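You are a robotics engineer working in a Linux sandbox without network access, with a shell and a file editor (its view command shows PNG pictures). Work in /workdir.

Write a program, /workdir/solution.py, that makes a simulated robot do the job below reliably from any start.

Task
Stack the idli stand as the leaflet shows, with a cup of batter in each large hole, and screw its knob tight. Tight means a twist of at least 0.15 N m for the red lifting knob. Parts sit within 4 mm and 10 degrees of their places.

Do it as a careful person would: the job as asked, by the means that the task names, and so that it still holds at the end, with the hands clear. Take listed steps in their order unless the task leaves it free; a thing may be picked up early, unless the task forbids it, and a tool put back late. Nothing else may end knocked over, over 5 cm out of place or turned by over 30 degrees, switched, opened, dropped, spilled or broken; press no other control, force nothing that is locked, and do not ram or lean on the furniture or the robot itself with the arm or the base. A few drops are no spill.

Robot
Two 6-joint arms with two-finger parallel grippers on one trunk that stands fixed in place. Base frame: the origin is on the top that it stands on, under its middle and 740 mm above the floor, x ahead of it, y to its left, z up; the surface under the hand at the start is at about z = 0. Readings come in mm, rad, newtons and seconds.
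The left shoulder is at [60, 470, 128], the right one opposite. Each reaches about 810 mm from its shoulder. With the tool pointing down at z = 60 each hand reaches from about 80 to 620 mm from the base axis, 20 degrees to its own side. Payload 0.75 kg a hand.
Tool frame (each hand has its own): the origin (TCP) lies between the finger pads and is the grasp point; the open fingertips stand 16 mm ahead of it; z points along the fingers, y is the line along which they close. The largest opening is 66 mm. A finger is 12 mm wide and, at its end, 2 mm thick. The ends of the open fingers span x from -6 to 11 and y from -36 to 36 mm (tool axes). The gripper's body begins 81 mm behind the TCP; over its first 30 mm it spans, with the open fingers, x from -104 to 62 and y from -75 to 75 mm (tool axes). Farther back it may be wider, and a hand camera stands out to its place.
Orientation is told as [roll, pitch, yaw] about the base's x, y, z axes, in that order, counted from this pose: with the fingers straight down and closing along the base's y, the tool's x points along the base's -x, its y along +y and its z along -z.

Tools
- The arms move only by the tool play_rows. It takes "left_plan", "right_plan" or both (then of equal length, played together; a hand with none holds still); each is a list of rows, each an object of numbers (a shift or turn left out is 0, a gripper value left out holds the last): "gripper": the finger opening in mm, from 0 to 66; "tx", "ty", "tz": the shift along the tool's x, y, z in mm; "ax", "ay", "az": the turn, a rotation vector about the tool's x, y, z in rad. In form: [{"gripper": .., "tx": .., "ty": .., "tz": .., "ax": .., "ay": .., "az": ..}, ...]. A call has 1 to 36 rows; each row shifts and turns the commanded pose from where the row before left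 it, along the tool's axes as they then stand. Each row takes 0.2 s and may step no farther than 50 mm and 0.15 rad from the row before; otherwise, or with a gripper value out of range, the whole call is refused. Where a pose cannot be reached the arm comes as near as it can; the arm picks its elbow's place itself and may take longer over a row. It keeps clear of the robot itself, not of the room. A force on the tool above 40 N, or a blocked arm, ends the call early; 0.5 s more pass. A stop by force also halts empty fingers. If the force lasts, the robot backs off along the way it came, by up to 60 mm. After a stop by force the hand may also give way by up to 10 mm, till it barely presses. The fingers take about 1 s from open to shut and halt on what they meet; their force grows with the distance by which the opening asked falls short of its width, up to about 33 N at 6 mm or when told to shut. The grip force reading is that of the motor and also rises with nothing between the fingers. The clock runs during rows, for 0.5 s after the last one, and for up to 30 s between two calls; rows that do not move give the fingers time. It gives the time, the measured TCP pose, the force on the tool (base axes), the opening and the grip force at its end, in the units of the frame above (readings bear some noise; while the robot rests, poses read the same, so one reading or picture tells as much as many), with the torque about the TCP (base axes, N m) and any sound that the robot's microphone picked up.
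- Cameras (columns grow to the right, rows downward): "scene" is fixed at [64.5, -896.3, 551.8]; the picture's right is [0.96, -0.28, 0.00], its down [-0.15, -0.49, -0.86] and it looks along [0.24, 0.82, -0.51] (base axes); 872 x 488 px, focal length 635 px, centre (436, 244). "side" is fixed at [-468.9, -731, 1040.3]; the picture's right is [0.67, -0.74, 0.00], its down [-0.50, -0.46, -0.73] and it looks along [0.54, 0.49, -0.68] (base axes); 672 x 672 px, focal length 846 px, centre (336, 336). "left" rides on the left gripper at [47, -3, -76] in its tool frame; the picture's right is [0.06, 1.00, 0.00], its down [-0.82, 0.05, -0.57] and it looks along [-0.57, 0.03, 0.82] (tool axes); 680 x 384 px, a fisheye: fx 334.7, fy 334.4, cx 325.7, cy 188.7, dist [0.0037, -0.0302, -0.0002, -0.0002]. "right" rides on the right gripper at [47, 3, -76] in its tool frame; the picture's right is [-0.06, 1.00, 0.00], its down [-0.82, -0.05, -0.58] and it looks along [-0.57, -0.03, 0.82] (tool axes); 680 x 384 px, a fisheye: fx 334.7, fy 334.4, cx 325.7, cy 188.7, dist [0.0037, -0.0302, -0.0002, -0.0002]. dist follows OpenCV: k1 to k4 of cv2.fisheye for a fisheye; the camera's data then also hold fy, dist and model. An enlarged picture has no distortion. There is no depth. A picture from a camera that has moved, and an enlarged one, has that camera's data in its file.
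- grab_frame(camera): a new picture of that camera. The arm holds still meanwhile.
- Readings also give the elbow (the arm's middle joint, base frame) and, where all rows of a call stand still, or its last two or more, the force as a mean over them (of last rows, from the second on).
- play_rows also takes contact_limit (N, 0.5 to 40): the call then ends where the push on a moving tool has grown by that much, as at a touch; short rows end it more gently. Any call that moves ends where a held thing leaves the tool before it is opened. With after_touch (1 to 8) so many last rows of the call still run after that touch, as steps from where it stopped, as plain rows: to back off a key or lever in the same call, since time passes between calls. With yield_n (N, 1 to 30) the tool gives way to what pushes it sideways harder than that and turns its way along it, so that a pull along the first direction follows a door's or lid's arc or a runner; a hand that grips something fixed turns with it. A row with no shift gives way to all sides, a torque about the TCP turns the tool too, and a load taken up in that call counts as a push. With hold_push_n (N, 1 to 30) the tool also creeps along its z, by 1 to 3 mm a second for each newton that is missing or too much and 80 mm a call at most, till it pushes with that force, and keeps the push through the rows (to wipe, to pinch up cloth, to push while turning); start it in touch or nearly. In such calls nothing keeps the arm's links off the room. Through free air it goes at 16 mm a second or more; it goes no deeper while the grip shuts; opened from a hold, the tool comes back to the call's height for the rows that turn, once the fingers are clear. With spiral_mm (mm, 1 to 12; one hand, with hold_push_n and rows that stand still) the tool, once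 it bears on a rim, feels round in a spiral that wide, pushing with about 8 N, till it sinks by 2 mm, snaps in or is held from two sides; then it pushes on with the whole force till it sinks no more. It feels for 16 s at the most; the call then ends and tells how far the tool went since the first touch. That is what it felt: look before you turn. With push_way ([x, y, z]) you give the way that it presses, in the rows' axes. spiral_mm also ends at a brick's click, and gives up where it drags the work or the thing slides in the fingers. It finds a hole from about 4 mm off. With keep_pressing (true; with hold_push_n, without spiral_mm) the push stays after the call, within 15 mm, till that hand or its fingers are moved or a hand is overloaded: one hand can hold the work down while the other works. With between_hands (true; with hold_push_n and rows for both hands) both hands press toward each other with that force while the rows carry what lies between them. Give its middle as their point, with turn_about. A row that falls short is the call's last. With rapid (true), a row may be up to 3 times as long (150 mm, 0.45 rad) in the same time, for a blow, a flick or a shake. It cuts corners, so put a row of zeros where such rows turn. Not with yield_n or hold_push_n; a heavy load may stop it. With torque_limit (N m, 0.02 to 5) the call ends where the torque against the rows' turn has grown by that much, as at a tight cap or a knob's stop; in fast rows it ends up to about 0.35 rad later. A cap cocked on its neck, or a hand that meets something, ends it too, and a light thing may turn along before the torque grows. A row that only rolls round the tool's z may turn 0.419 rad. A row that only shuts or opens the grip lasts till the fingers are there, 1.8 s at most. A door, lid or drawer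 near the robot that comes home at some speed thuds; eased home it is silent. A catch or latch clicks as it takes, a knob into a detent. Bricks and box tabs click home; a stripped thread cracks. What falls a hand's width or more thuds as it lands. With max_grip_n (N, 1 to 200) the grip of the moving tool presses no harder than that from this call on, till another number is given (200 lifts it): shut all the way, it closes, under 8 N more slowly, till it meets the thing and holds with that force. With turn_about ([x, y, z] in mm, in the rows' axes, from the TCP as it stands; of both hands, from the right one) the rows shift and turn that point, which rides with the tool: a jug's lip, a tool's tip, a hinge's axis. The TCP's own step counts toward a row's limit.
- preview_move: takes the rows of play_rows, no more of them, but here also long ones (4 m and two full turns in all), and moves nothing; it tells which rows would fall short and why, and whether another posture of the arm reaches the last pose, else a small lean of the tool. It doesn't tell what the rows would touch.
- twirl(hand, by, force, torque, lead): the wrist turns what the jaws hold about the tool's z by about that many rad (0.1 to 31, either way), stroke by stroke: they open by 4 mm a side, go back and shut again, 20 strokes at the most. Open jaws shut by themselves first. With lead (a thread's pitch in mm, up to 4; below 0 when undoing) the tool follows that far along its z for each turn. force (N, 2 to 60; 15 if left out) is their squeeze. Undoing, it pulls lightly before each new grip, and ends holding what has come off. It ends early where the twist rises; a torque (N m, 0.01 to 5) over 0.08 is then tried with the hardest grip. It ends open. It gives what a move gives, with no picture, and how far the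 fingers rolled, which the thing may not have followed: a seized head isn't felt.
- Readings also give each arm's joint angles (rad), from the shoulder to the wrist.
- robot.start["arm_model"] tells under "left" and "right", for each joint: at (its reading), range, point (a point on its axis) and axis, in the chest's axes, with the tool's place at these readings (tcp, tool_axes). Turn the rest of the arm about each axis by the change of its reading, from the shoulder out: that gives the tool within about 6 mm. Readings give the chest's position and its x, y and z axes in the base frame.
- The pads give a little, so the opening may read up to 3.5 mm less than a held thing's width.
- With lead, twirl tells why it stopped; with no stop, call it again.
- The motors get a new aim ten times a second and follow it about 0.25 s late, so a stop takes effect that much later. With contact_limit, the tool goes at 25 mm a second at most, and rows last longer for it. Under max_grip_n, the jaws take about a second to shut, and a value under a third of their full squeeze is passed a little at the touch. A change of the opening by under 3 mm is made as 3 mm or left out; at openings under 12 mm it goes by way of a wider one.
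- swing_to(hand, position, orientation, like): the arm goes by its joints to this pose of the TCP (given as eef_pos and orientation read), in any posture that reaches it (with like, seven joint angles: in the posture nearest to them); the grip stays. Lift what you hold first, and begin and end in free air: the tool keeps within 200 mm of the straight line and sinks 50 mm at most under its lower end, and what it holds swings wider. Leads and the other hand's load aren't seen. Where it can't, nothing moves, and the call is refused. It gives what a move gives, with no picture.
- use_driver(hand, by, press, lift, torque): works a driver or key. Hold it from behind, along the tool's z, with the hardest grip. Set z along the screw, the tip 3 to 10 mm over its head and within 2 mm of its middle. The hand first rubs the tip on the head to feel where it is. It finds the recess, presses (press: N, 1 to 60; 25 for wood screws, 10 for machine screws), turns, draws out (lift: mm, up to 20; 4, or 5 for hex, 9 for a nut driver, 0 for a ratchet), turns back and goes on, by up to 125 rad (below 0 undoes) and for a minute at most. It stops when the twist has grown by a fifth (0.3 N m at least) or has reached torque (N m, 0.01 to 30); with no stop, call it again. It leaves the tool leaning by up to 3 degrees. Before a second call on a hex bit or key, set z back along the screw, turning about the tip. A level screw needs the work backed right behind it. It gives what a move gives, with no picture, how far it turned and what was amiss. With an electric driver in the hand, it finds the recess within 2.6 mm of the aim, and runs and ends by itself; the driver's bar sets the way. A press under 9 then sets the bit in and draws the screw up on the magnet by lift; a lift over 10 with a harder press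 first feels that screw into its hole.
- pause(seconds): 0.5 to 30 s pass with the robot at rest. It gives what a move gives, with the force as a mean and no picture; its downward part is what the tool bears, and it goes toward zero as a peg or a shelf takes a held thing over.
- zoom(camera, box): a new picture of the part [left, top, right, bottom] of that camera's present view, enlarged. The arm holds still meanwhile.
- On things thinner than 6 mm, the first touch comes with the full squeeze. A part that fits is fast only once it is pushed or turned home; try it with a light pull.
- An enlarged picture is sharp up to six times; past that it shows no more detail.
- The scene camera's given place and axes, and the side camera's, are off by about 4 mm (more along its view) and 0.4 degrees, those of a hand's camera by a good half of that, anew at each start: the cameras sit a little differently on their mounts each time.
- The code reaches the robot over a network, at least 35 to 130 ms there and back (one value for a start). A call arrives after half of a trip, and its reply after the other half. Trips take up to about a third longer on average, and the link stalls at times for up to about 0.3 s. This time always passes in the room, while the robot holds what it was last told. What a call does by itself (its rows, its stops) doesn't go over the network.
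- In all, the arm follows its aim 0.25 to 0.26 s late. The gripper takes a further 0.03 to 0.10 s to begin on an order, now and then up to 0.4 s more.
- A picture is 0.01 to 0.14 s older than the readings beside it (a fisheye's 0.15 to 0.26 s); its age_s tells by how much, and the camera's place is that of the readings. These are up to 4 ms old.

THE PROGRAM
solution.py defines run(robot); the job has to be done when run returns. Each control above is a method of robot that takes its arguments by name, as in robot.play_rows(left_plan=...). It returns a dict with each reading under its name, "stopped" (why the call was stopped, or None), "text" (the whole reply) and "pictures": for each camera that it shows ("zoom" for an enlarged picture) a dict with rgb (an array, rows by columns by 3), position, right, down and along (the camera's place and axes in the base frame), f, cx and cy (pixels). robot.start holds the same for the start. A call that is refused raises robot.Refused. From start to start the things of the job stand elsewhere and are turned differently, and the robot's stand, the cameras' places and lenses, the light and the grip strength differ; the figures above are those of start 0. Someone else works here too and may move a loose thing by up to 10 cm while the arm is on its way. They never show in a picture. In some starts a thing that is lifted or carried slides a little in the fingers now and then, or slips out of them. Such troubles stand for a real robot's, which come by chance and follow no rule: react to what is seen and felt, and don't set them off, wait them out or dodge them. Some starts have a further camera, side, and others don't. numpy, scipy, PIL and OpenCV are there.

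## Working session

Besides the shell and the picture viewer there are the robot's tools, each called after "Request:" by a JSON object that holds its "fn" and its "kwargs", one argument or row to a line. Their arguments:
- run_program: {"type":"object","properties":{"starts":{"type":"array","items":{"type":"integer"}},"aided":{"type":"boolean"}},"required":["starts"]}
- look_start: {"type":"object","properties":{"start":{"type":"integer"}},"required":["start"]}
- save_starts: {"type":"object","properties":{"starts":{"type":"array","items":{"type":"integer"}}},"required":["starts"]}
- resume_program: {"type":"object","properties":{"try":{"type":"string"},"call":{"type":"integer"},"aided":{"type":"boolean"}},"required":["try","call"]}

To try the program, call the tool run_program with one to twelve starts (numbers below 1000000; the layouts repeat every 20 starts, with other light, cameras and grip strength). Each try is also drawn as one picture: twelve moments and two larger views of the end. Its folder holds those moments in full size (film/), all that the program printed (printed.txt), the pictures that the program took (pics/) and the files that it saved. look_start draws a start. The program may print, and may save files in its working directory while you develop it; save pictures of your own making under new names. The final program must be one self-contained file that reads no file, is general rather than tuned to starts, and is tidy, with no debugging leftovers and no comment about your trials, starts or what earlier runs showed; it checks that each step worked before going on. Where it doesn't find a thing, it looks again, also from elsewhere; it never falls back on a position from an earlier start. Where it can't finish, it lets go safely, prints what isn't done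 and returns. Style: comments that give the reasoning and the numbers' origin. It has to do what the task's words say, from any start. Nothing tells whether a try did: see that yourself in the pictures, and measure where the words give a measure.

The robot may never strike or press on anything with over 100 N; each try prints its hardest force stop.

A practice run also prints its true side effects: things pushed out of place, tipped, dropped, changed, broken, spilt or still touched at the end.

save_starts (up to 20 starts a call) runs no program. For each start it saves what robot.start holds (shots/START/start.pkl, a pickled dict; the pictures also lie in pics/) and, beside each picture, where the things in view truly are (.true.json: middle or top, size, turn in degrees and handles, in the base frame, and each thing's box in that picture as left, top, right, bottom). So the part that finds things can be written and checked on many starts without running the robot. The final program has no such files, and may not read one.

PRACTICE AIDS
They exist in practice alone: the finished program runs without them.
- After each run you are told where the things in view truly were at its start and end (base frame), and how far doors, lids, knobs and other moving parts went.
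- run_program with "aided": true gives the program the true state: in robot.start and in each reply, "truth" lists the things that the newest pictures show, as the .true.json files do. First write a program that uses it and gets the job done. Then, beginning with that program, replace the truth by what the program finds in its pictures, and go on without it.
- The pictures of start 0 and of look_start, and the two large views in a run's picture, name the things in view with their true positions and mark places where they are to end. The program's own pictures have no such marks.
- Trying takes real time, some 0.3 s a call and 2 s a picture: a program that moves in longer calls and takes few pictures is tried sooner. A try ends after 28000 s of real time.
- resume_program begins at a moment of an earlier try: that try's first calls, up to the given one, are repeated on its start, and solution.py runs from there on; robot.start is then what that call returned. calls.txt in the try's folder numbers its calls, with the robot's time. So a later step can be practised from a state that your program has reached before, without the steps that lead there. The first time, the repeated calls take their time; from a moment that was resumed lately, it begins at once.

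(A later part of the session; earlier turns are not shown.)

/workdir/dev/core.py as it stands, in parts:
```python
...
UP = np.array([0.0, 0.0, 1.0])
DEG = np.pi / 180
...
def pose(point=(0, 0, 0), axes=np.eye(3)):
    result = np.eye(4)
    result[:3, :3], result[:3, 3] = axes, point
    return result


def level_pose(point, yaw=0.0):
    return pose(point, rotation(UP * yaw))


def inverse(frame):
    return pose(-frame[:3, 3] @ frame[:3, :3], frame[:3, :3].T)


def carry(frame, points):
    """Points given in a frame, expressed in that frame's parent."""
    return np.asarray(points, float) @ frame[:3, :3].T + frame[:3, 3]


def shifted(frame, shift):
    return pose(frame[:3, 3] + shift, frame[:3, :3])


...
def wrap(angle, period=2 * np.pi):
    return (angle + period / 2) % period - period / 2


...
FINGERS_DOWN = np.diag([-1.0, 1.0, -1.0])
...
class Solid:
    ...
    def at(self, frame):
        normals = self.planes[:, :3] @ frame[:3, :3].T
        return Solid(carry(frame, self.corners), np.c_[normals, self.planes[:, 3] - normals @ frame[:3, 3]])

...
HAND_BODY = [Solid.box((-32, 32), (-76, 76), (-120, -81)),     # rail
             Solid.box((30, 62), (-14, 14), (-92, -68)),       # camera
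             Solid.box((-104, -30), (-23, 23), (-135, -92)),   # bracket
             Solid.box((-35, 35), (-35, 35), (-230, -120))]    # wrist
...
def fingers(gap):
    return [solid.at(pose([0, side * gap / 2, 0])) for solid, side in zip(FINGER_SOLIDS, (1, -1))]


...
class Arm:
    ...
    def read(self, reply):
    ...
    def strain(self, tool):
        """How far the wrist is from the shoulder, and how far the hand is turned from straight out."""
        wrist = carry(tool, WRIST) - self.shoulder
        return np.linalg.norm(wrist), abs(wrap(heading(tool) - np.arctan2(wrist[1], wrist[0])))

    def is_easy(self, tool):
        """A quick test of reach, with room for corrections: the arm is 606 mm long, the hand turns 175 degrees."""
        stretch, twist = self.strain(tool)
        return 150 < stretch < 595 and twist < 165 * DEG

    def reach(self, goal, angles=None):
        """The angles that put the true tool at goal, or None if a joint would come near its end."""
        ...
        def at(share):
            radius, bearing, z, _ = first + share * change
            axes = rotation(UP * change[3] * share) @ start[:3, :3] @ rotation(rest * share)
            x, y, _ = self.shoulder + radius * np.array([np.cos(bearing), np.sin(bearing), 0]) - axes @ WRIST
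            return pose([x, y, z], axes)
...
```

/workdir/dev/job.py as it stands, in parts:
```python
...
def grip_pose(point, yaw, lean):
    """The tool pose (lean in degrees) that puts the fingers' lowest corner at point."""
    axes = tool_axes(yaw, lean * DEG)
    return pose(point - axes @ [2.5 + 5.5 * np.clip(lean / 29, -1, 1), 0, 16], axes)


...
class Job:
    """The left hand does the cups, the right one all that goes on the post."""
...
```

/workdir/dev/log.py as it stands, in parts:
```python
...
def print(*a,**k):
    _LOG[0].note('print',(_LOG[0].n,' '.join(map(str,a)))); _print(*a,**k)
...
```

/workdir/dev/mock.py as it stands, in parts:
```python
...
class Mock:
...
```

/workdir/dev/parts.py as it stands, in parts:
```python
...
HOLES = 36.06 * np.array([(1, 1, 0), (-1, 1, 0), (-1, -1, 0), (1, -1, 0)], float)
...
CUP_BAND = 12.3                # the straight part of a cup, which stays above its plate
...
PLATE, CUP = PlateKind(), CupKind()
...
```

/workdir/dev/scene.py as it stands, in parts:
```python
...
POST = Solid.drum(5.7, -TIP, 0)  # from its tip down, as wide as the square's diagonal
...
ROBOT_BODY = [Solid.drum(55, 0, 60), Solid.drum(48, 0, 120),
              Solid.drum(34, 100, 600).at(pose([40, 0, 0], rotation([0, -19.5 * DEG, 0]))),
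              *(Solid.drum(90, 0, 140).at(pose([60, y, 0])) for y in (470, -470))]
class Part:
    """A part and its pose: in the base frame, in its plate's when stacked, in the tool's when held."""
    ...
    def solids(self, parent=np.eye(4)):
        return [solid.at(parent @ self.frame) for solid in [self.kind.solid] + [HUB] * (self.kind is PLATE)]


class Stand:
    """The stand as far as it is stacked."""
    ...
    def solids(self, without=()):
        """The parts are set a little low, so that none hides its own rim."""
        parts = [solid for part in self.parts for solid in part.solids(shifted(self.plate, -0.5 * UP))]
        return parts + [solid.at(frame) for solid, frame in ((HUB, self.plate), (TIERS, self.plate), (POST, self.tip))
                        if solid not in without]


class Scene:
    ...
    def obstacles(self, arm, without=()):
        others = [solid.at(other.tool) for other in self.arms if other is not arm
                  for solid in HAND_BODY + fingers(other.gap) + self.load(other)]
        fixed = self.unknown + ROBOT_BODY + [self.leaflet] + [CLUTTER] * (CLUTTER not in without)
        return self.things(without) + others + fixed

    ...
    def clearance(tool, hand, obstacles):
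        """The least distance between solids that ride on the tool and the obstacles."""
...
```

```bash
cd /workdir && cat dev/log.py dev/rd.py dev/show.py dev/off.py dev/fitview.py dev/mock.py dev/build.py; ls runs | tail -20
```

```text
# ---- dev only: logging wrapper
import pickle as _pk, traceback as _tb, time as _tm
np.set_printoptions(suppress=True,linewidth=200)
_LOG=[None]
class _Log:
    def __init__(s,robot):
        s._r=robot; s.start=robot.start; s.Refused=robot.Refused; s._f=open('log.pkl','wb'); s.n=0; _LOG[0]=s
        s._put('start',{},robot.start)
    def _put(s,name,kw,rep):
        o={k:v for k,v in rep.items() if k!='pictures'}; o['n']=s.n
        o['pictures']={c:{k:(v if k!='rgb' else cv2.imencode('.png',v)[1]) for k,v in p.items()} for c,p in rep.get('pictures',{}).items()}
        _pk.dump((name,kw,o),s._f); s._f.flush()
    def note(s,tag,obj):
        _pk.dump(('note',tag,obj),s._f); s._f.flush()
    def __getattr__(s,name):
        def f(**kw):
            rep=getattr(s._r,name)(**kw); s.n+=1; s._put(name,kw,rep); return rep
        return f
_follow=Arm.follow
def _f(s,path,*a,**k):
    q0=s.angles.copy()
    try: return _follow(s,path,*a,**k)
    finally:
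        if len(path): _LOG[0].note('follow',dict(n=_LOG[0].n,arm=s.name,q0=q0,goal=path[-1],prev=path[max(len(path)-3,0)],q=s.angles.copy(),aim=s.aim,push=s.push,tq=s.gravity_torques(s.angles),miss=difference(s.tool,s.true_tool(path[-1])),tool=s.tool,who=[f.name for f in _tb.extract_stack()[-5:-1]]))
Arm.follow=_f
_look=Arm.look
def _l(s,*a,**k):
    p=_look(s,*a,**k); p.n=_LOG[0].n; _LOG[0].note('look',dict(n=p.n,arm=s.name,errors=s.errors.copy(),gap=s.gap,who=[f.name for f in _tb.extract_stack()[-5:-1]])); return p
Arm.look=_l
_lookc=Arm.look_closely
def _lc(s,*a,**k):
    p=_lookc(s,*a,**k); p.n=_LOG[0].n; _LOG[0].note('look',dict(n=p.n,arm=s.name,errors=s.errors.copy(),gap=s.gap,who=[f.name for f in _tb.extract_stack()[-5:-1]])); return p
Arm.look_closely=_lc
_fit=Picture.fit
def _ft(s,outline,guess,spread,reach,solids=()):
    r=_fit(s,outline,guess,spread,reach,solids); who=[f.name for f in _tb.extract_stack()[-4:-1]]
    if 'sightings' not in who and 'find' not in who and 'calibrate_on_plates' not in who:
        fr=r.frame if r else inverse(s.camera)@guess; X=carry(fr,outline(inverse(fr)[:3,3])[:,:3]); X=X[s.shows(X,solids)] if len(X) else X
        _LOG[0].note('fit',dict(n=getattr(s,'n',0),who=who,guess=guess,base=r and r.in_base,tool=r and r.in_tool,match=r and r.match,cover=r and r.cover,px=s.project(X)))
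    return r
Picture.fit=_ft
_print=print
def print(*a,**k):
    _LOG[0].note('print',(_LOG[0].n,' '.join(map(str,a)))); _print(*a,**k)
def dbg(*a):
    _LOG[0].note('print',(_LOG[0].n,' '.join(str(np.round(x,3) if isinstance(x,(float,np.ndarray)) else x) for x in a)))
_run=run
def run(robot):
    _run(_Log(robot))
import pickle,cv2,numpy as np,glob
def load(run,pics=True):
    if isinstance(run,int): run=glob.glob(f'/workdir/runs/{run:03d}_*')[0]
    out=[]
    with open(run+'/log.pkl','rb') as f:
        while True:
            try: e=pickle.load(f)
            except EOFError: break
            if e[0]!='note' and pics:
                for p in e[2]['pictures'].values(): p['rgb']=cv2.imdecode(p['rgb'],1)
            out.append(e)
    return out
import sys; sys.path.insert(0,'/workdir/dev'); import rd,numpy as np
np.set_printoptions(suppress=True,linewidth=200,precision=2)
run=sys.argv[1]; a=int(sys.argv[2]) if len(sys.argv)>2 else 0; b=int(sys.argv[3]) if len(sys.argv)>3 else 1e9; mv=len(sys.argv)>4
for n,t,o in rd.load('/workdir/runs/'+run,False):
    if n!='note':
        if a<=o['n']<=b and o.get('stopped'): print(o['n'],'STOP',o['stopped'])
        continue
    if t=='print' and a<=o[0]<=b: print(o[0],o[1].replace('array','').replace('np.float64','').replace('  ',' ').replace('  ',' '))
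    if t=='follow' and mv and a<=o['n']<=b: print('   ',o['n'],o['who'][-1],o['miss'][:3],np.degrees(o['miss'][3:]),'dq',((o['goal']-o['q0'])*1e3).round().astype(int),'miss',((o['q']-o['goal'])*1e3).round(1))
# dev only: rebuild Pictures (with the calibration of the moment) from a logged run
import sys,time,pickle,copy; sys.path.insert(0,'/workdir/dev')
for _p in ('core','parts','scene'): exec(open(f'/workdir/dev/{_p}.py').read())
import rd
np.set_printoptions(suppress=True,linewidth=200,precision=2)
class _R: pass
def looks(run,lo=0,hi=1e9,final=False):
    L=rd.load('/workdir/runs/'+run,False); NF={}
    for m,u,f in L:
        if m=='note' and u=='fit': NF.setdefault(f['n'],[]).append(f)
    r=_R(); r.start=L[0][2]
    dec=lambda p:{**p,'rgb':cv2.imdecode(p['rgb'],1)}
    r.start={**r.start,'pictures':{c:dec(p) for c,p in r.start['pictures'].items()}}
    arms={n:Arm(r,n) for n in ('left','right')}; last=None
    fin={o['arm']:o['errors'] for n,t,o in L if n=='note' and t=='look'}
    for n,t,o in L:
        if n!='note':
            if 'left_eef_pos' in o:
                for a in arms.values(): a.reply_=o
            last=o
        elif t=='look' and lo<=o['n']<=hi:
            a=copy.copy(arms[o['arm']]); a.read(a.reply_); a.errors=fin[o['arm']] if final else o['errors']
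            d=dec(list(last['pictures'].values())[0])
            if int(run[:3])<=16: a.angles=a.angles_for(camera_pose(d)@inverse(a.mount),a.angles)
            p=Picture(d,a,o.get('scale',1)); p.data=d; p.n=o['n']; p.who=o['who']; p.fits=NF.get(p.n,[])
            if p.fisheye is None and p.fits and 'scale' not in o:
                q=Picture(d,a,6*np.linalg.norm(carry(inverse(p.camera),p.fits[0]['guess'][:3,3]))/d['f']); q.n,q.who,q.fits,q.data=p.n,p.who,p.fits,d; p=q
            yield p
def draw(p,pts,col=(0,255,255),im=None,s=1):
    im=cv2.resize(p.rgb[:,:,::-1],None,fx=s,fy=s,interpolation=cv2.INTER_CUBIC) if im is None else im
    for u in pts: cv2.circle(im,tuple(np.round(((u+.5)*s-.5)*8).astype(int)),6,col,-1,cv2.LINE_AA,3)
    return im
def sheet(ims,cols,name='/workdir/pics/m.png'):
    ims=ims+[ims[0]*0]*(-len(ims)%cols); cv2.imwrite(name,np.vstack([np.hstack(ims[i:i+cols]) for i in range(0,len(ims),cols)]))
# fitview RUN scale cols n n n ... : logged pictures with the fits drawn in
exec(open('/workdir/dev/off.py').read())
run,s,cols=sys.argv[1],float(sys.argv[2]),int(sys.argv[3]); ns=[int(a) for a in sys.argv[4:]]; ims=[]
for p in looks(run,min(ns),max(ns)):
    if p.n in ns:
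        k=s*384/p.rgb.shape[0]; im=draw(p,[],s=k)
        for f,c in zip(p.fits,[(0,255,255),(255,0,255),(255,255,0),(0,0,255)]*20): draw(p,f['px'],c,im,k)
        im=np.pad(im,((0,0),(0,int(round(680*s))-im.shape[1]),(0,0)))[:int(384*s)]
        cv2.putText(im,f'{p.n} {p.who[-1]}',(4,16),0,.5,(0,255,255),1); ims.append(im)
sheet(ims,cols)
# dev only: kinematic mock, vision always confirms the guess
import sys,pickle,json,glob,time,copy
for _p in ('core','parts','scene','survey','job'): exec(compile(open(f'/workdir/dev/{_p}.py').read(),_p,'exec'))
np.set_printoptions(suppress=True,linewidth=200,precision=1)
V=len(sys.argv)==2
def dbg(*a):
    if V and a[0] in('CUP','THREAD','spot','stand grip','over','stroke','twists'): print(*a)
Arm.SAG=Arm.SAG*0; Arm.PLAY=Arm.PLAY*0; Arm.PLAY_PER_LOAD=Arm.PLAY_PER_LOAD*0
class Mock:
    class Refused(Exception): pass
    def __init__(s,st):
        s.start=pickle.load(open(f'/workdir/shots/{st}/start.pkl','rb')); s.k={n:Arm(s,n) for n in('left','right')}; s.t=0; s.n=0; s.w=0; s.turn=0; s.pics=0
    def reply(s,stopped=None,m=0.09):
        r=dict(stopped=stopped); s.n+=1
        for n,a in s.k.items():
            T=a.chain(a.angles)[0]; r[n+'_eef_pos']=T[:3,3].tolist(); r[n+'_orientation']=Rotation.from_matrix(T[:3,:3]@FINGERS_DOWN).as_euler('xyz').tolist()
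            r[n+'_joint angles']=np.insert(a.angles,2,0).tolist(); r[n+'_finger_gap']=a.gap; r[n+'_moment']=[0,0,m]; r[n+'_contact_force']=[0,0,0]; r[n+'_grasp_force']=0
        return r
    def play_rows(s,left_plan=None,right_plan=None,**o):
        a=s.k['left' if left_plan else 'right']; rows=left_plan or right_plan; assert len(rows)<=36,len(rows); s.t+=.5+.2*len(rows); stop=None
        for r in rows:
            t=np.array([r.get(k,0) for k in('tx','ty','tz')]); w=np.array([r.get(k,0) for k in('ax','ay','az')])
            assert np.linalg.norm(t)<=50 and (np.linalg.norm(w)<=.15 or set(r)=={'az'} and abs(w[2])<=.419),r
            if 'gripper' in r: a.gap=r['gripper'] or WIDTH[0]; s.t+=1
            a.angles=a.angles_for(a.chain(a.angles)[0]@pose(t,rotation(w)),a.angles)
            assert (a.angles>a.limits[:,0]).all() and (a.angles<a.limits[:,1]).all(),a.angles
            if 'torque_limit' in o:
                s.turn+=w[2]
                if s.turn>38: stop='torque'; break
        if 'hold_push_n' in o: a.angles=a.angles_for(a.chain(a.angles)[0]@pose([0,0,4+4.4*('spiral_mm' in o)]),a.angles)
        return s.reply(stop,.4 if s.turn>38 else .09)
    def swing_to(s,**k): s.t+=1; return s.reply()
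    def grab_frame(s,camera):
        a=s.k[camera]; c=a.chain(a.angles)[0]@a.mount; s.pics+=1
        return dict(pictures={camera:{**s.start['pictures'][camera],'position':c[:3,3],'right':c[:3,0],'down':c[:3,1],'along':c[:3,2]}})
    def zoom(s,camera,box): return dict(pictures=dict(zoom=s.grab_frame(camera)['pictures'][camera]))
Picture.fit=lambda s,o,g,*a,**k: Sighting(s,inverse(s.camera)@g,np.eye(6),.9,.9)
Picture.seek=lambda s,o,g,*a,**k: g
Kind.has_colour=lambda *a: True
WIDTH=[8]; _fetch=Job.fetch
def fetch(s,arm,kind,*a): WIDTH[0]=GRIPS[kind].width-1.5; return _fetch(s,arm,kind,*a)
Job.fetch=fetch
for st in map(int,sys.argv[1:]):
    th={}
    for f in glob.glob(f'/workdir/shots/{st}/pics/*.true.json'):
        for t in json.load(open(f))['things']: th[(t['name'],tuple(t['centre']))]=t
    def first(s):
        sc=s.scene
        for a in s.arms: sc.park(a)
        for (n,c),t in th.items():
            if 'base' in n: sc.stand=Stand(level_pose([*c[:2],24],wrap(t['yaw']*DEG,np.pi/2))); B=np.array([*c[:2],0])
            else:
                k=CUP if 'cup' in n else SPACER if 'spacer' in n else PLATE if 'plate' in n else None
                if k: sc.loose.append(Part(k,level_pose([*c[:2],k.rest],t['yaw']*DEG)))
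        for k,cnt,ds in((CUP,12,[(x,y) for x in(-155,-50,55) for y in(190,282,374,466)]),(SPACER,3,[(-150,-158),(-150,-213),(-150,-268)]),(PLATE,2,[(24,-214),(-108,-404)]),(WASHER,1,[(64,-367)]),(KNOB,1,[(66,-440)])):
            for d in sorted(ds,key=lambda d:-min([level_distance(p.point,B[:2]+d) for p in sc.loose if p.kind is k]+[999]))[:cnt-sum(p.kind is k for p in sc.loose)]: sc.loose.append(Part(k,level_pose([*(B[:2]+d),k.rest])))
        sc.unknown=[]; sc.fence_off_leaflet(max(B[0],*[p.point[0] for p in sc.loose if p.kind is PLATE])+88,B[1])
        Survey.free_spot=lambda s:np.array([220-20*(B[1]>40),np.clip(5,B[1]-20,B[1]+45),24])
    Survey.first=first; WIDTH[0]=7.5
    t=time.time(); r=Mock(st); print('== start',st,end=' '); run(r); print('   calls',r.n,'pics',r.pics,'clock',round(r.t),'cpu',round(time.time()-t),flush=True)
import sys
open('/workdir/solution.py','w').write('\n'.join(open('/workdir/dev/'+p+'.py').read() for p in sys.argv[1:]))
005_start2
006_start0
007_start0
008_start0
009_start0
010_start0
011_start0
012_start0
013_start0
014_start0
014_start3
015_start1
015_start13
015_start14
015_start19
015_start2
015_start4
016_start13
016_start14
016_start19
```

```bash
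cd /workdir && cat dev/c1.py dev/c2.py dev/c3.py dev/c4.py dev/expW.py; sed -n 425,450p dev/core.py
```

```text
exec(open('/workdir/dev/off.py').read())
H=[];T=[];S=[]
for r in (1,2,4,13,14,19):
    for p in looks(f'015_start{r}',100):
        if p.arm.name!='left': continue
        p.run=r; p.data=None; p.arm.robot=None; p.arm.whole_picture=None; p.arm.reply=p.arm.reply_=None; p.image=None
        w=[f['who'][-1] for f in p.fits]
        if 'measure_held' in w: H.append(p)
        elif 'sight_part' in w: T.append(p)
        elif 'is_seated' in w: S.append(p)
print(len(H),len(T),len(S)); pickle.dump((H,T,S),open('/tmp/cups.pkl','wb'))
exec(open('/workdir/dev/off.py').read())
H,T,S=pickle.load(open('/tmp/cups.pkl','rb'))
for p in H+T+S: p.image=cv2.GaussianBlur(np.sqrt(p.rgb.astype(np.float32)*255),(0,0),0.9)
exec(open('/workdir/dev/c2.py').read())
outer=lambda e:ring(29.45,0,64)
def v_seek(p,g,sp): return p.fit(CUP.outline,p.seek(CUP.outline,g,5),sp,0.5)
def v_seeko(p,g,sp): return p.fit(outer,p.seek(CUP.outline,g,5),sp,0.5)
def v_seekoo(p,g,sp): return p.fit(outer,p.seek(outer,g,5),sp,0.5)
def v_seeko1(p,g,sp): return p.fit(outer,p.seek(CUP.outline,g,5),sp,1.2)
for name,v in (('seek',v_seek),('seek+outer',v_seeko),('seek outer+outer',v_seekoo),('seek+outer wide',v_seeko1)):
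    ss=[v(p,p.fits[0]['guess'],CUP.close_spread) for p in T]; t=np.array([s.match for s in ss]); dz=np.array([s.in_base[2,3]-34 for s in ss])
    print(name,'| tray',np.sort(t)[:9],np.median(t),'dz',np.percentile(dz,[0,10,50,90,100]))
    out=[]
    for p in H:
        g=[f for f in p.fits if f['who'][-1]=='measure_held'][0]['guess']; s=v(p,g,CUP.close_spread); out.append((p.run,s.in_tool[1,3],s.match,(s.in_base-g)[2,3]))
    o=np.array(out); y=np.concatenate([o[o[:,0]==r,1]-np.median(o[o[:,0]==r,1]) for r in set(o[:,0])])
    print('     held y sd',y.std().round(2),'max',np.abs(y).max().round(2),'match pct',np.percentile(o[:,2],[0,10,50]),'dz',o[:,3].mean().round(2),o[:,3].std().round(2))
ss=[v_seeko1(p,p.fits[0]['guess'],CUP.close_spread) for p in T]; ims=[]
for i in np.argsort([s.match for s in ss])[:6]:
    p,s=T[i],ss[i]; c=p.project(s.frame[:3,3]).astype(int)*2; im=np.pad(draw(p,p.project(carry(s.frame,outer(0)[:,:3])),s=2),((200,200),(200,200),(0,0))); ims.append(cv2.putText(im[c[1]:c[1]+400,c[0]:c[0]+400].copy(),f'{p.run} {p.n} {s.match:.2f}',(4,16),0,.5,(0,255,255)))
sheet(ims,3)
exec(open('/workdir/dev/c2.py').read())
import re
ST={}
for r in (1,2,4,13,14,19):
    placed=[];cur=None
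    for n,t,o in rd.load(f'/workdir/runs/015_start{r}',False):
        if n=='note' and t=='print':
            if o[1].startswith('CUP'):
                s=tuple(map(float,re.findall(r'-?36.06',o[1])))
                if cur and s!=cur: placed=placed+[cur]
                cur=s
            if o[1].startswith('THREAD'): placed=[];cur=None
        if n=='note' and t=='look': ST[r,o['n']]=(placed,cur)
def state(p):
    f=[f for f in p.fits if f['who'][-1]=='sight_stand'][0]; st=Stand(f['guess']); st.tip=level_pose([*f['guess'][:2,3],164],yaw_of(f['guess']))
    placed,cur=ST[p.run,p.n]; st.parts=[Part(CUP,level_pose([*s,CUP_BAND])) for s in placed]; new=Part(CUP,level_pose([*cur,CUP_BAND]))
    held=[g for g in p.fits if g['who'][-1]=='measure_held']
    solids=st.solids([TIERS])+([CUP.solid.at(held[0]['guess'])] if held else new.solids(st.plate))
    return f,st,new,solids,bool(held)
if __name__=='__main__':
  for p in sorted(H+S,key=lambda p:(p.run,p.n)):
    if p.run not in (1,13) or (p.run==1 and p.n<180): continue
    f,st,new,solids,held=state(p)
    s=p.fit(st.outline,st.plate,[4,4,.3,.04,.04,.05],4,solids)
    if not s: continue
    B=s.in_base; tilt=np.degrees(B[2,:2]); load=sum([q.point[:2] for q in st.parts+[new]*(not held)],np.zeros(2))/36.06
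    print(p.run,p.n,'z',round(B[2,3]),'held' if held else 'seat','old',round(f['match'],2),'new',round(s.match,2),'slope x,y',tilt.round(1),'load',load,'seat moved',(carry(B,new.point)-carry(f['base'],new.point)).round(1))

def run(robot):
    job = Job(robot)
    for name, arm, step in itertools.islice(job.steps(), 3):
        job.persist(name, arm, step)
    scene, stand, arm = job.scene, job.scene.stand, job.right
    scene.park(job.left)
    job.persist('w', arm, lambda: job.fetch(arm, WASHER, LOOKING_DOWN))
    held = scene.held[arm]
    tip = stand.tip[2, 3]
    rng = np.random.default_rng(1)

    def goal(z, yaw, off=(0, 0)):
        return level_pose(stand.on_axis(tip + 2 + z) + [*off, 0], yaw) @ inverse(held.frame)

    def shot(tag):
        p = arm.look_closely(stand.tip[:3, 3], 30)
        _LOG[0].note('shot', dict(n=p.n, tag=tag, tip=stand.tip, held=held.frame, aim=arm.aim, angles=arm.angles, force=arm.reply['right_contact_force']))

    def step(joint, by):
        aim = arm.aim + np.eye(6)[joint] * by
        d = difference(inverse(arm.chain(arm.aim)[0]) @ arm.chain(aim)[0], np.eye(4))
        arm.play([dict(zip(('tx', 'ty', 'tz', 'ax', 'ay', 'az'), d.tolist())), STILL, STILL])
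        arm.aim = aim

    for want in (-20, 165):
        options = [(10 * abs(wrap(heading(goal(0, yaw)) - want * DEG)), [goal(10, yaw), goal(-6, yaw), backed_off(goal(10, yaw), 40)]) for yaw in HEADINGS]
        yaw = yaw_of(scene.best_poses(arm, options, [POST, CLUTTER], room=0)[0] @ held.frame)
        job.approach(arm, lambda: backed_off(goal(10, yaw), 24), job.survey.sight_post)
        shot('aside')
        arm.line_to(goal(12, yaw), 15)
        arm.land(goal(4, yaw), tries=1)
        shot('over')
        for off in ((12, 0), (-12, 0), (0, 12), (0, -12)):
            arm.line_to(goal(12, yaw, off), 15)
            arm.line_to(goal(4, yaw), 8)
            shot(f'from {off}')
        for joint, size in ((4, 0.003), (3, 0.003), (0, 0.002)):
            for sign in (1, 1, 1, 1, -1, -1, -1, -1, -1, -1, -1, -1, 1, 1, 1, 1):
                step(joint, sign * size)
                shot(f'j{joint} {sign}')
    dbg('PUSHES')
    for k in range(24):
        off = rng.normal(0, 0.5, 2)
        arm.line_to(goal(10, yaw, off), 8)
        arm.line_to(goal(3, yaw, off), 6)
        shot('before')
        arm.line_to(goal(-3, yaw, off), 2.5, touching=True)
        shot('after')
            if joint in (1, 2, 4):
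                links.append(frame[:3, :3] @ unit(self.pivots[joint + 1] - pivot))
                frame = shifted(frame, links[-1] * stretch[len(links) - 1])
        return frame @ self.home, np.array(axes), np.array(pivots), np.array(links)

    def gravity_torques(self, angles):
        """Rough torques (N m) on the four joints that carry weight: masses at elbow, wrist and hand."""
        tool, axes, pivots, _ = self.chain(angles)
        masses = ((2, pivots[2], 0.6), (3, pivots[4], 0.5), (6, carry(tool, [-10, 0, -110]), 0.6))
        return np.array([sum(-0.00981 * mass * np.cross(point - pivots[joint], UP) @ axes[joint]
                             for beyond, point, mass in masses if beyond > joint) for joint in range(1, 5)])

    def true_chain(self, angles, torques=None):
        errors = self.errors
        torques = self.gravity_torques(angles) if torques is None else torques
        turn = rotation(errors[9:12])
        base = pose(errors[6:9] + self.shoulder - turn @ self.shoulder, turn)
        return self.chain(angles + errors[:6] + np.r_[0, errors[18:22] * torques, 0], base, errors[22:])

    def true_tool(self, angles):
        return self.true_chain(angles)[0]

    def true_mount(self):
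        return self.mount @ pose(self.errors[12:15], rotation(self.errors[15:18]))

    @property
```

View /workdir/start0/pics/000_side.png

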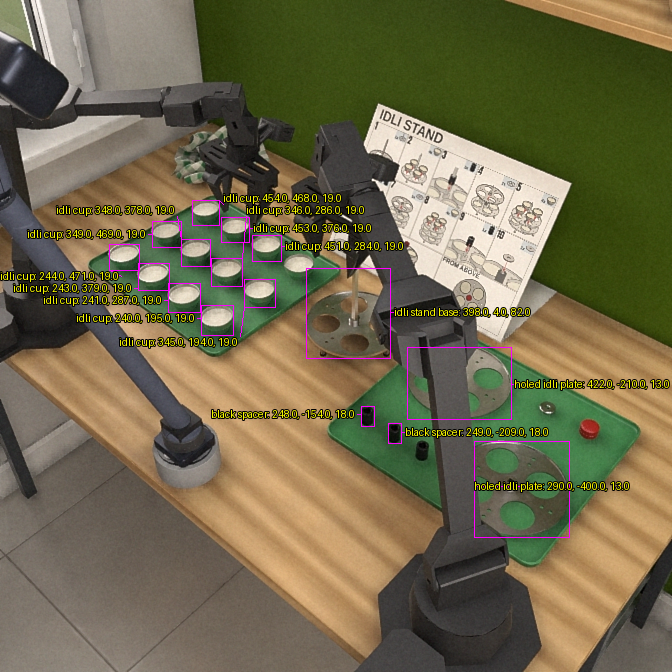

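```bash
cd /workdir && (timeout 550 python3 dev/mock.py 0 1 2 3 4 5 6 7 8 9 > /tmp/mockA.txt 2>&1 & timeout 550 python3 dev/mock.py 10 11 12 13 14 15 16 17 18 19 > /tmp/mockB.txt 2>&1; wait); cat /tmp/mockA.txt /tmp/mockB.txt | uniq -c | cut -c1-170
```

```text
      1 == start 0 Setback at cup 2 of tier 1: the left hand finds no clear way to [191. -42.  81.]
      7 Setback at cup 2 of tier 1: the left hand finds no clear way to [191. -42.  81.]
      1 Not done: cup 2 of tier 1 and all that follows, as it failed 8 times.
      1    calls 85 pics 24 clock 219 cpu 37
      1 == start 1 Setback at cup 2 of tier 1: the left hand finds no clear way to [192. -42.  81.]
      7 Setback at cup 2 of tier 1: the left hand finds no clear way to [192. -42.  81.]
      1 Not done: cup 2 of tier 1 and all that follows, as it failed 8 times.
      1    calls 85 pics 24 clock 218 cpu 36
      1 == start 2 Setback at cup 2 of tier 1: the left hand finds no clear way to [189. -40.  81.]
      7 Setback at cup 2 of tier 1: the left hand finds no clear way to [189. -40.  81.]
      1 Not done: cup 2 of tier 1 and all that follows, as it failed 8 times.
      1    calls 84 pics 24 clock 216 cpu 39
      1 == start 3 Setback at cup 2 of tier 1: the left hand finds no clear way to [190. -41.  81.]
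      7 Setback at cup 2 of tier 1: the left hand finds no clear way to [190. -41.  81.]
      1 Not done: cup 2 of tier 1 and all that follows, as it failed 8 times.
      1    calls 84 pics 24 clock 217 cpu 43
      1 == start 4 Setback at cup 1 of tier 1: the left hand finds no clear way to [172. -25.  81.]
      7 Setback at cup 1 of tier 1: the left hand finds no clear way to [172. -25.  81.]
      1 Not done: cup 1 of tier 1 and all that follows, as it failed 8 times.
      1    calls 70 pics 21 clock 181 cpu 34
      1 == start 5 Setback at cup 2 of tier 1: the left hand finds no clear way to [193. -42.  81.]
      7 Setback at cup 2 of tier 1: the left hand finds no clear way to [193. -42.  81.]
      1 Not done: cup 2 of tier 1 and all that follows, as it failed 8 times.
      1    calls 85 pics 24 clock 219 cpu 43
      1 == start 6 Setback at cup 2 of tier 1: the left hand finds no clear way to [189. -41.  81.]
      7 Setback at cup 2 of tier 1: the left hand finds no clear way to [189. -41.  81.]
      1 Not done: cup 2 of tier 1 and all that follows, as it failed 8 times.
      1    calls 85 pics 24 clock 218 cpu 42
      1 == start 7 Setback at cup 1 of tier 1: the left hand finds no clear way to [193. -43.  81.]
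      7 Setback at cup 1 of tier 1: the left hand finds no clear way to [193. -43.  81.]
      1 Not done: cup 1 of tier 1 and all that follows, as it failed 8 times.
      1    calls 73 pics 21 clock 188 cpu 24
      1 == start 8 Setback at cup 2 of tier 1: the left hand finds no clear way to [192. -42.  81.]
      7 Setback at cup 2 of tier 1: the left hand finds no clear way to [192. -42.  81.]
      1 Not done: cup 2 of tier 1 and all that follows, as it failed 8 times.
      1    calls 86 pics 24 clock 226 cpu 40
      1 == start 9 Setback at cup 2 of tier 1: the left hand finds no clear way to [193. -42.  81.]
      7 Setback at cup 2 of tier 1: the left hand finds no clear way to [193. -42.  81.]
      1 Not done: cup 2 of tier 1 and all that follows, as it failed 8 times.
      1    calls 85 pics 24 clock 218 cpu 41
      1 == start 10 Setback at cup 1 of tier 1: the left hand finds no clear way to [193. -42.  81.]
      7 Setback at cup 1 of tier 1: the left hand finds no clear way to [193. -42.  81.]
      1 Not done: cup 1 of tier 1 and all that follows, as it failed 8 times.
      1    calls 72 pics 21 clock 186 cpu 24
      1 == start 11 Setback at cup 2 of tier 1: the left hand finds no clear way to [192. -42.  81.]
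      7 Setback at cup 2 of tier 1: the left hand finds no clear way to [192. -42.  81.]
      1 Not done: cup 2 of tier 1 and all that follows, as it failed 8 times.
      1    calls 83 pics 24 clock 214 cpu 31
      1 == start 12 Setback at cup 2 of tier 1: the left hand finds no clear way to [187. -39.  81.]
      7 Setback at cup 2 of tier 1: the left hand finds no clear way to [187. -39.  81.]
      1 Not done: cup 2 of tier 1 and all that follows, as it failed 8 times.
      1    calls 87 pics 24 clock 221 cpu 44
      1 == start 13 Setback at cup 1 of tier 2: the left hand finds no clear way to [193. -54. 125.]
      7 Setback at cup 1 of tier 2: the left hand finds no clear way to [193. -54. 125.]
      1 Not done: cup 1 of tier 2 and all that follows, as it failed 8 times.
      1    calls 168 pics 41 clock 450 cpu 28
      1 == start 14 Setback at cup 2 of tier 1: the left hand finds no clear way to [188. -49.  81.]
      7 Setback at cup 2 of tier 1: the left hand finds no clear way to [188. -49.  81.]
      1 Not done: cup 2 of tier 1 and all that follows, as it failed 8 times.
      1    calls 87 pics 24 clock 227 cpu 38
      1 == start 15 Setback at cup 2 of tier 1: the left hand finds no clear way to [193. -42.  81.]
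      7 Setback at cup 2 of tier 1: the left hand finds no clear way to [193. -42.  81.]
      1 Not done: cup 2 of tier 1 and all that follows, as it failed 8 times.
      1    calls 85 pics 24 clock 218 cpu 40
      1 == start 16 Setback at cup 1 of tier 1: the left hand finds no clear way to [193. -43.  81.]
      7 Setback at cup 1 of tier 1: the left hand finds no clear way to [193. -43.  81.]
      1 Not done: cup 1 of tier 1 and all that follows, as it failed 8 times.
      1    calls 73 pics 21 clock 195 cpu 35
      1 == start 17 Setback at cup 1 of tier 1: the left hand finds no clear way to [193. -43.  81.]
      7 Setback at cup 1 of tier 1: the left hand finds no clear way to [193. -43.  81.]
      1 Not done: cup 1 of tier 1 and all that follows, as it failed 8 times.
      1    calls 70 pics 21 clock 181 cpu 25
      1 == start 18 Setback at cup 2 of tier 1: the left hand finds no clear way to [193. -42.  81.]
      7 Setback at cup 2 of tier 1: the left hand finds no clear way to [193. -42.  81.]
      1 Not done: cup 2 of tier 1 and all that follows, as it failed 8 times.
      1    calls 85 pics 24 clock 224 cpu 41
      1 == start 19 Setback at cup 1 of tier 1: the left hand finds no clear way to [173. -19.  81.]
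      7 Setback at cup 1 of tier 1: the left hand finds no clear way to [173. -19.  81.]
      1 Not done: cup 1 of tier 1 and all that follows, as it failed 8 times.
      1    calls 70 pics 21 clock 182 cpu 29
```

```bash
cd /workdir && cat > dev/p1.py <<'E'
import sys; sys.argv=['x']
exec(open('/workdir/dev/mock.py').read().split("for st in map")[0])
r=Mock(0); job=Job(r); sc=job.scene; sc.unknown=[]; arm=job.left
sp=np.array([220,5,24.]); toward=np.arctan2(*(sp-arm.shoulder)[1::-1]); 
sc.stand=Stand(level_pose(sp,wrap(toward,np.pi/2))); st=sc.stand
job.right.angles=job.right.reach(pose([250,-423,240],FINGERS_DOWN))
for seat in HOLES+UP*CUP_BAND:
    P=carry(st.plate,seat); print('hole',P)
    for lean in (-29,-18,-10,0,12,25):
        out=[]
        for yaw in np.arange(0,360,10):
            ts=[grip_pose(P+UP*(z-9),yaw*DEG,lean) for z in (38,0)]
            if not all(arm.is_easy(t) for t in ts): continue
            hand=HAND_BODY+fingers(66)
            cp=min(sc.clearance(t,hand,[POST.at(st.tip)]) for t in ts); cb=min(sc.clearance(t,hand,ROBOT_BODY) for t in ts)
            if cp>0: out.append(f'{yaw}:{cp:.0f}/{min(cb,99):.0f}')
        print('  ',lean,' '.join(out))
E
python3 dev/p1.py; for s in 1 2 4 13 14 19; do python3 dev/show.py 015_start$s | grep -E "spot|CUP" | cut -d' ' -f2- | awk '{printf "%s | ", $0} END {print ""}' | sed 's/36.06//g; s/\.[0-9]*//g; s/CUP//g' | cut -c1-420; done
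```

```text
hole [242.4  50.8  36.3]
   -29 0:8/99 10:13/99 20:16/99 30:15/99 40:19/99 50:21/99 60:22/99 70:22/99 80:21/99 90:18/99 100:15/99 130:7/87 140:2/70 350:3/99
   -18 0:5/99 10:12/99 20:16/99 30:9/99 40:6/99 50:8/99 60:9/99 70:9/99 80:8/99 90:6/99 100:10/99 130:3/87
   -10 10:7/99 20:13/99 30:9/99 40:1/99 90:3/99
   0 30:4/99 40:1/99 90:3/99
   12 190:5/99 200:7/99 280:1/99 290:8/99 300:4/99
   25 180:7/99 190:12/99 200:7/99 210:1/99 220:1/99 230:3/99 240:3/99 250:3/99 260:2/99 270:1/99 280:1/99 290:8/99 300:12/99 310:5/87
hole [174.2  27.4  36.3]
   -29 80:3/48 90:8/50 120:15/36 130:19/27 140:21/12 150:22/12 160:22/13 170:21/-10 180:18/-15 190:15/-16 200:17/-14 210:11/-8 220:7/13 230:2/11
   -18 90:5/50 120:9/39 130:6/27 140:8/21 150:9/26 160:9/16 170:8/1 180:6/-7 190:10/-11 200:17/-6 210:11/4 220:3/20
   -10 120:9/40 130:1/32 180:3/3 190:10/5 200:12/3 210:5/8
   0 120:4/40 130:1/34 180:3/19 190:3/21
   12 10:1/48 20:8/45 30:4/40 280:5/51 290:7/48
   25 0:1/29 10:1/30 20:8/29 30:12/30 40:5/24 270:7/50 280:12/51 290:7/46 300:1/38 310:1/27 320:3/20 330:3/20 340:3/26 350:2/29
hole [197.6 -40.8  36.3]
   -29 170:3/-5 180:8/-8 190:13/10 200:16/28 210:15/28 220:19/34
   -18 180:5/11 190:12/16 200:16/35 210:9/41 220:6/42 230:8/48 240:9/60
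   -10 190:7/30 200:13/41 210:9/55 220:1/47 270:3/68 280:10/63 290:12/57 300:5/65
   0 210:4/62 220:1/55 270:3/66 280:3/63
   12 10:5/59 20:7/59
   25 0:7/41 10:12/39 20:7/48 30:1/39 40:1/40
hole [265.8 -17.4  36.3]
   -29 0:18/99 10:15/99 20:17/99 30:11/99 40:7/99 50:2/99
   -18 0:6/99 10:10/99 20:17/99 30:11/99 40:3/99 340:9/99 350:8/99
   -10 0:3/99 10:10/99 20:12/99 30:5/99 280:7/99 290:13/99 300:9/99 310:1/99
   0 0:3/99 10:3/99 300:4/99 310:1/99
   12 190:1/99 200:8/99 210:4/99
   25 180:1/99 190:1/99 200:8/99 210:12/99 220:5/99
spot [220 4 24] 90 111 |  [- -] -29 18 |  [- ] -29 -162 |  [  -] -29 72 |  [ ] -24 150 |  [ ] -24 150 |  [- -] -29 18 |  [- ] -29 -162 |  [  -] -29 66 |  [ ] -29 150 |  [- -] -29 150 |  [- -] -29 150 |  [- ] -24 48 |  [  -] -29 72 |  [ ] -29 156 |  [ ] -29 156 |  [ ] -29 156 |  [ ] -29 156 |  [ ] -29 156 |  [ ] -29 156 | 
spot [220 4 24] 90 129 |  [- -] -18 12 |  [- ] -29 -156 |  [  -] -29 66 |  [  -] -29 66 |  [  -] -29 66 |  [  -] -29 66 |  [  -] -29 66 |  [  -] -29 66 |  [  -] -29 66 |  [  -] -29 66 | 
spot [220 14 24] 90 91 |  [- -] -29 18 |  [- ] -29 -156 |  [  -] -29 72 |  [ ] -24 156 |  [ ] -24 156 |  [ ] -24 156 |  [- -] -29 18 |  [- -] -29 18 |  [- -] -29 18 |  [- -] -29 18 |  [- -] -29 18 |  [- -] -29 18 |  [- -] -29 18 |  [- -] -29 18 | 
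spot [205 -26 24] 89 91 |  [- -] -24 -162 |  [  -] -29 18 |  [- ] -18 144 |  [ ] -29 60 |  [- -] -18 -162 |  [  -] -29 18 |  [- ] -24 138 |  [- ] -24 138 |  [- ] -24 138 |  [- ] -24 138 |  [ ] -29 60 |  [  -] -29 144 |  [- -] -18 48 |  [- ] -29 138 |  [ ] -29 72 |  [ ] -29 72 |  [ ] -29 72 | 
spot [195 -30 24] 88 91 |  [- -] -29 12 |  [- ] -18 -168 |  [  -] -29 66 |  [ ] -0 180 |  [- -] -29 18 |  [- ] -29 -168 |  [  -] -29 66 |  [ ] -18 150 |  [- -] -29 144 |  [- ] -29 42 |  [  -] -29 66 |  [ ] -29 150 | 
spot [220 4 24] 90 93 |  [  -] -29 18 |  [- -] -29 -162 |  [ ] -29 72 |  [- ] -24 156 |  [- ] -24 156 |  [- -] -29 -156 |  [  -] -29 24 |  [- ] -24 144 |  [ ] -29 60 |  [- -] -29 54 |  [- -] -29 54 |  [  -] -24 168 |  [- ] -29 138 |  [ ] -29 66 | 
```

```bash
cd /workdir && cat > dev/p2.py <<'E'
import sys; sys.argv=['x']
exec(open('/workdir/dev/mock.py').read().split("for st in map")[0])
r=Mock(0); job=Job(r); sc=job.scene; sc.unknown=[]; arm=job.left
job.right.angles=job.right.reach(pose([250,-423,240],FINGERS_DOWN))
sp=np.array([220,5,24.]); toward=np.arctan2(*(sp-arm.shoulder)[1::-1]); 
sc.stand=Stand(level_pose(sp,wrap(toward,np.pi/2))); st=sc.stand
sc.loose=[Part(CUP,level_pose([x,y,34])) for x in (240,345,450) for y in (194,286,378,470)]
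goal=grip_pose(np.array([197.6,-40.8,36.3+38-9]),-160*DEG,-29)
held=Part(CUP,inverse(goal)@level_pose([197.6,-40.8,36.3+38])); hand=HAND_BODY+fingers(57)+held.solids(); ob=sc.obstacles(arm)
t=time.time(); [sc.clearance(goal,hand,ob) for _ in range(200)]; print((time.time()-t)/200*1e3,'ms')
for z in (0,40,60,80,100,120):
    print('z',z)
    for dx in (-50,-40,-30,-20,-10,0):
        print('  ',dx,' '.join(f'{sc.clearance(T,hand,ob):4.0f}{"*" if arm.strain(T)[0]>595 else " "}' for dy in range(-20,141,10) for T in [shifted(goal,[dx,dy,z])]))
E
python3 dev/p2.py
```

```text
0.47142624855041504 ms
z 0
   -50   10    10    10     8    -1    -9    -9   -15   -20   -30   -28   -18   -11   -17   -19   -14    -9 
   -40   10    10    10    10     2    -7    -9   -11   -17   -23   -23   -16    -9    -9   -10    -9    -5 
   -30   10    10    10    10     6    -2    -9    -9   -10   -14   -14    -9    -6    -5    -6    -4     3 
   -20   10    10    10    10     9     5    -3    -7    -9    -9    -8    -6    -6    -3    -0     3     6 
   -10   10    10    10     9     6     1    -2    -2    -2    -1    -3    -0     2     5     8    10    10 
   0   10    10    10     6    -1    -7   -11   -12    -8    -3    -2    -2     6     7     6     6    10 
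z 40
   -50   28    27    26    27    17     8    -0    -8   -14   -20   -19   -13    -7    -5    -6    -3     2 
   -40   32    31    25    23    21    12     6    -0    -7   -11   -10    -6     0     4     4     6     9 
   -30   39    34    27    28    23    15    11     6     2    -1    -1     2     7    12    13    15    18 
   -20   42    35    27    21    14    11     8     8    10     8     8    11    15    21    23    23    25 
   -10   35    30    21    13     7     1    -2    -2     1     5     6     7    10    19    27    30    31 
   0   27    22    16     7    -1    -7   -11   -12    -8    -3    -2    -2     6    16    25    31    31 
z 60
   -50   32*   30    33    27    18     9     4    -3    -9   -13   -13    -8    -2     2     1     3     7 
   -40   40*   39    40    31    21    17     8     4    -1    -4    -4    -1     5    11    10    12    15 
   -30   44*   39    35    29    23    20    16    11     8     6     5     8    13    19    20    21    24 
   -20   42*   35    27    21    14    11     8     8    10    14    14    14    20    26    27    30    31 
   -10   35*   30    21    13     7     1    -2    -2     1     5     6     7    15    20    28    34    36 
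   0   27*   22    16     7    -1    -7   -11   -12    -8    -3    -2     2    11    18    26    35    44 
z 80
   -50   37*   40    37    28    23    16     8     2    -3    -7    -6    -3     1     4     7    10    13 
   -40   45*   48    40    31    24    19    15     9     5     3     3     6     9    12    15    18    21 
   -30   48*   41    35    29    23    20    17    17    11    12    11    14    17    20    23    26    29 
   -20   43*   35    27    21    14    11     8     8    10    14    13    17    26    29    32    35    38 
   -10   35*   30    21    13     7     1    -2    -2     1     5     6    13    21    29    38    38    46 
   0   27*   22    16     7    -1    -7   -11   -12    -8    -3    -0     8    16    25    33    38    45 
z 100
   -50   40*   38*   41    35    25    16    11     7     3     0    -0     3     8    14    14    16    19 
   -40   47*   47*   42    36    29    24    15    15    11     9     9    12    15    22    24    25    28 
   -30   48*   41*   35    29    23    20    17    18    19    18    18    21    24    29    33    34    37 
   -20   43*   35*   27    21    14    11     8     8    10    14    15    23    31    36    41    43    46 
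   -10   34*   30*   21    13     7     1    -2    -2     1     5     9    17    26    35    43    52    55 
   0   27*   23*   16     7    -1    -7   -10   -10    -8    -2     5    13    22    30    39    47    53 
z 120
   -50   45*   48*   44*   35    25    21    17    11     9     7     6     9    13    20    21    22    26 
   -40   53*   49*   43*   36    31    24    22    19    17    16    15    18    21    25    27    29    31 
   -30   48*   41*   35*   29    23    20    17    18    19    23    25    27    29    30    32    34    37 
   -20   43*   35*   27*   21    14    11     8     8    10    14    19    27    31    37    40    43    46 
   -10   39*   30*   21*   13     7     1     0     0     1     5    12    20    27    35    44    51    54 
   0   34*   25*   16*    7     0     0     0     0     0     0     6    14    22    32    41    51    53 
```

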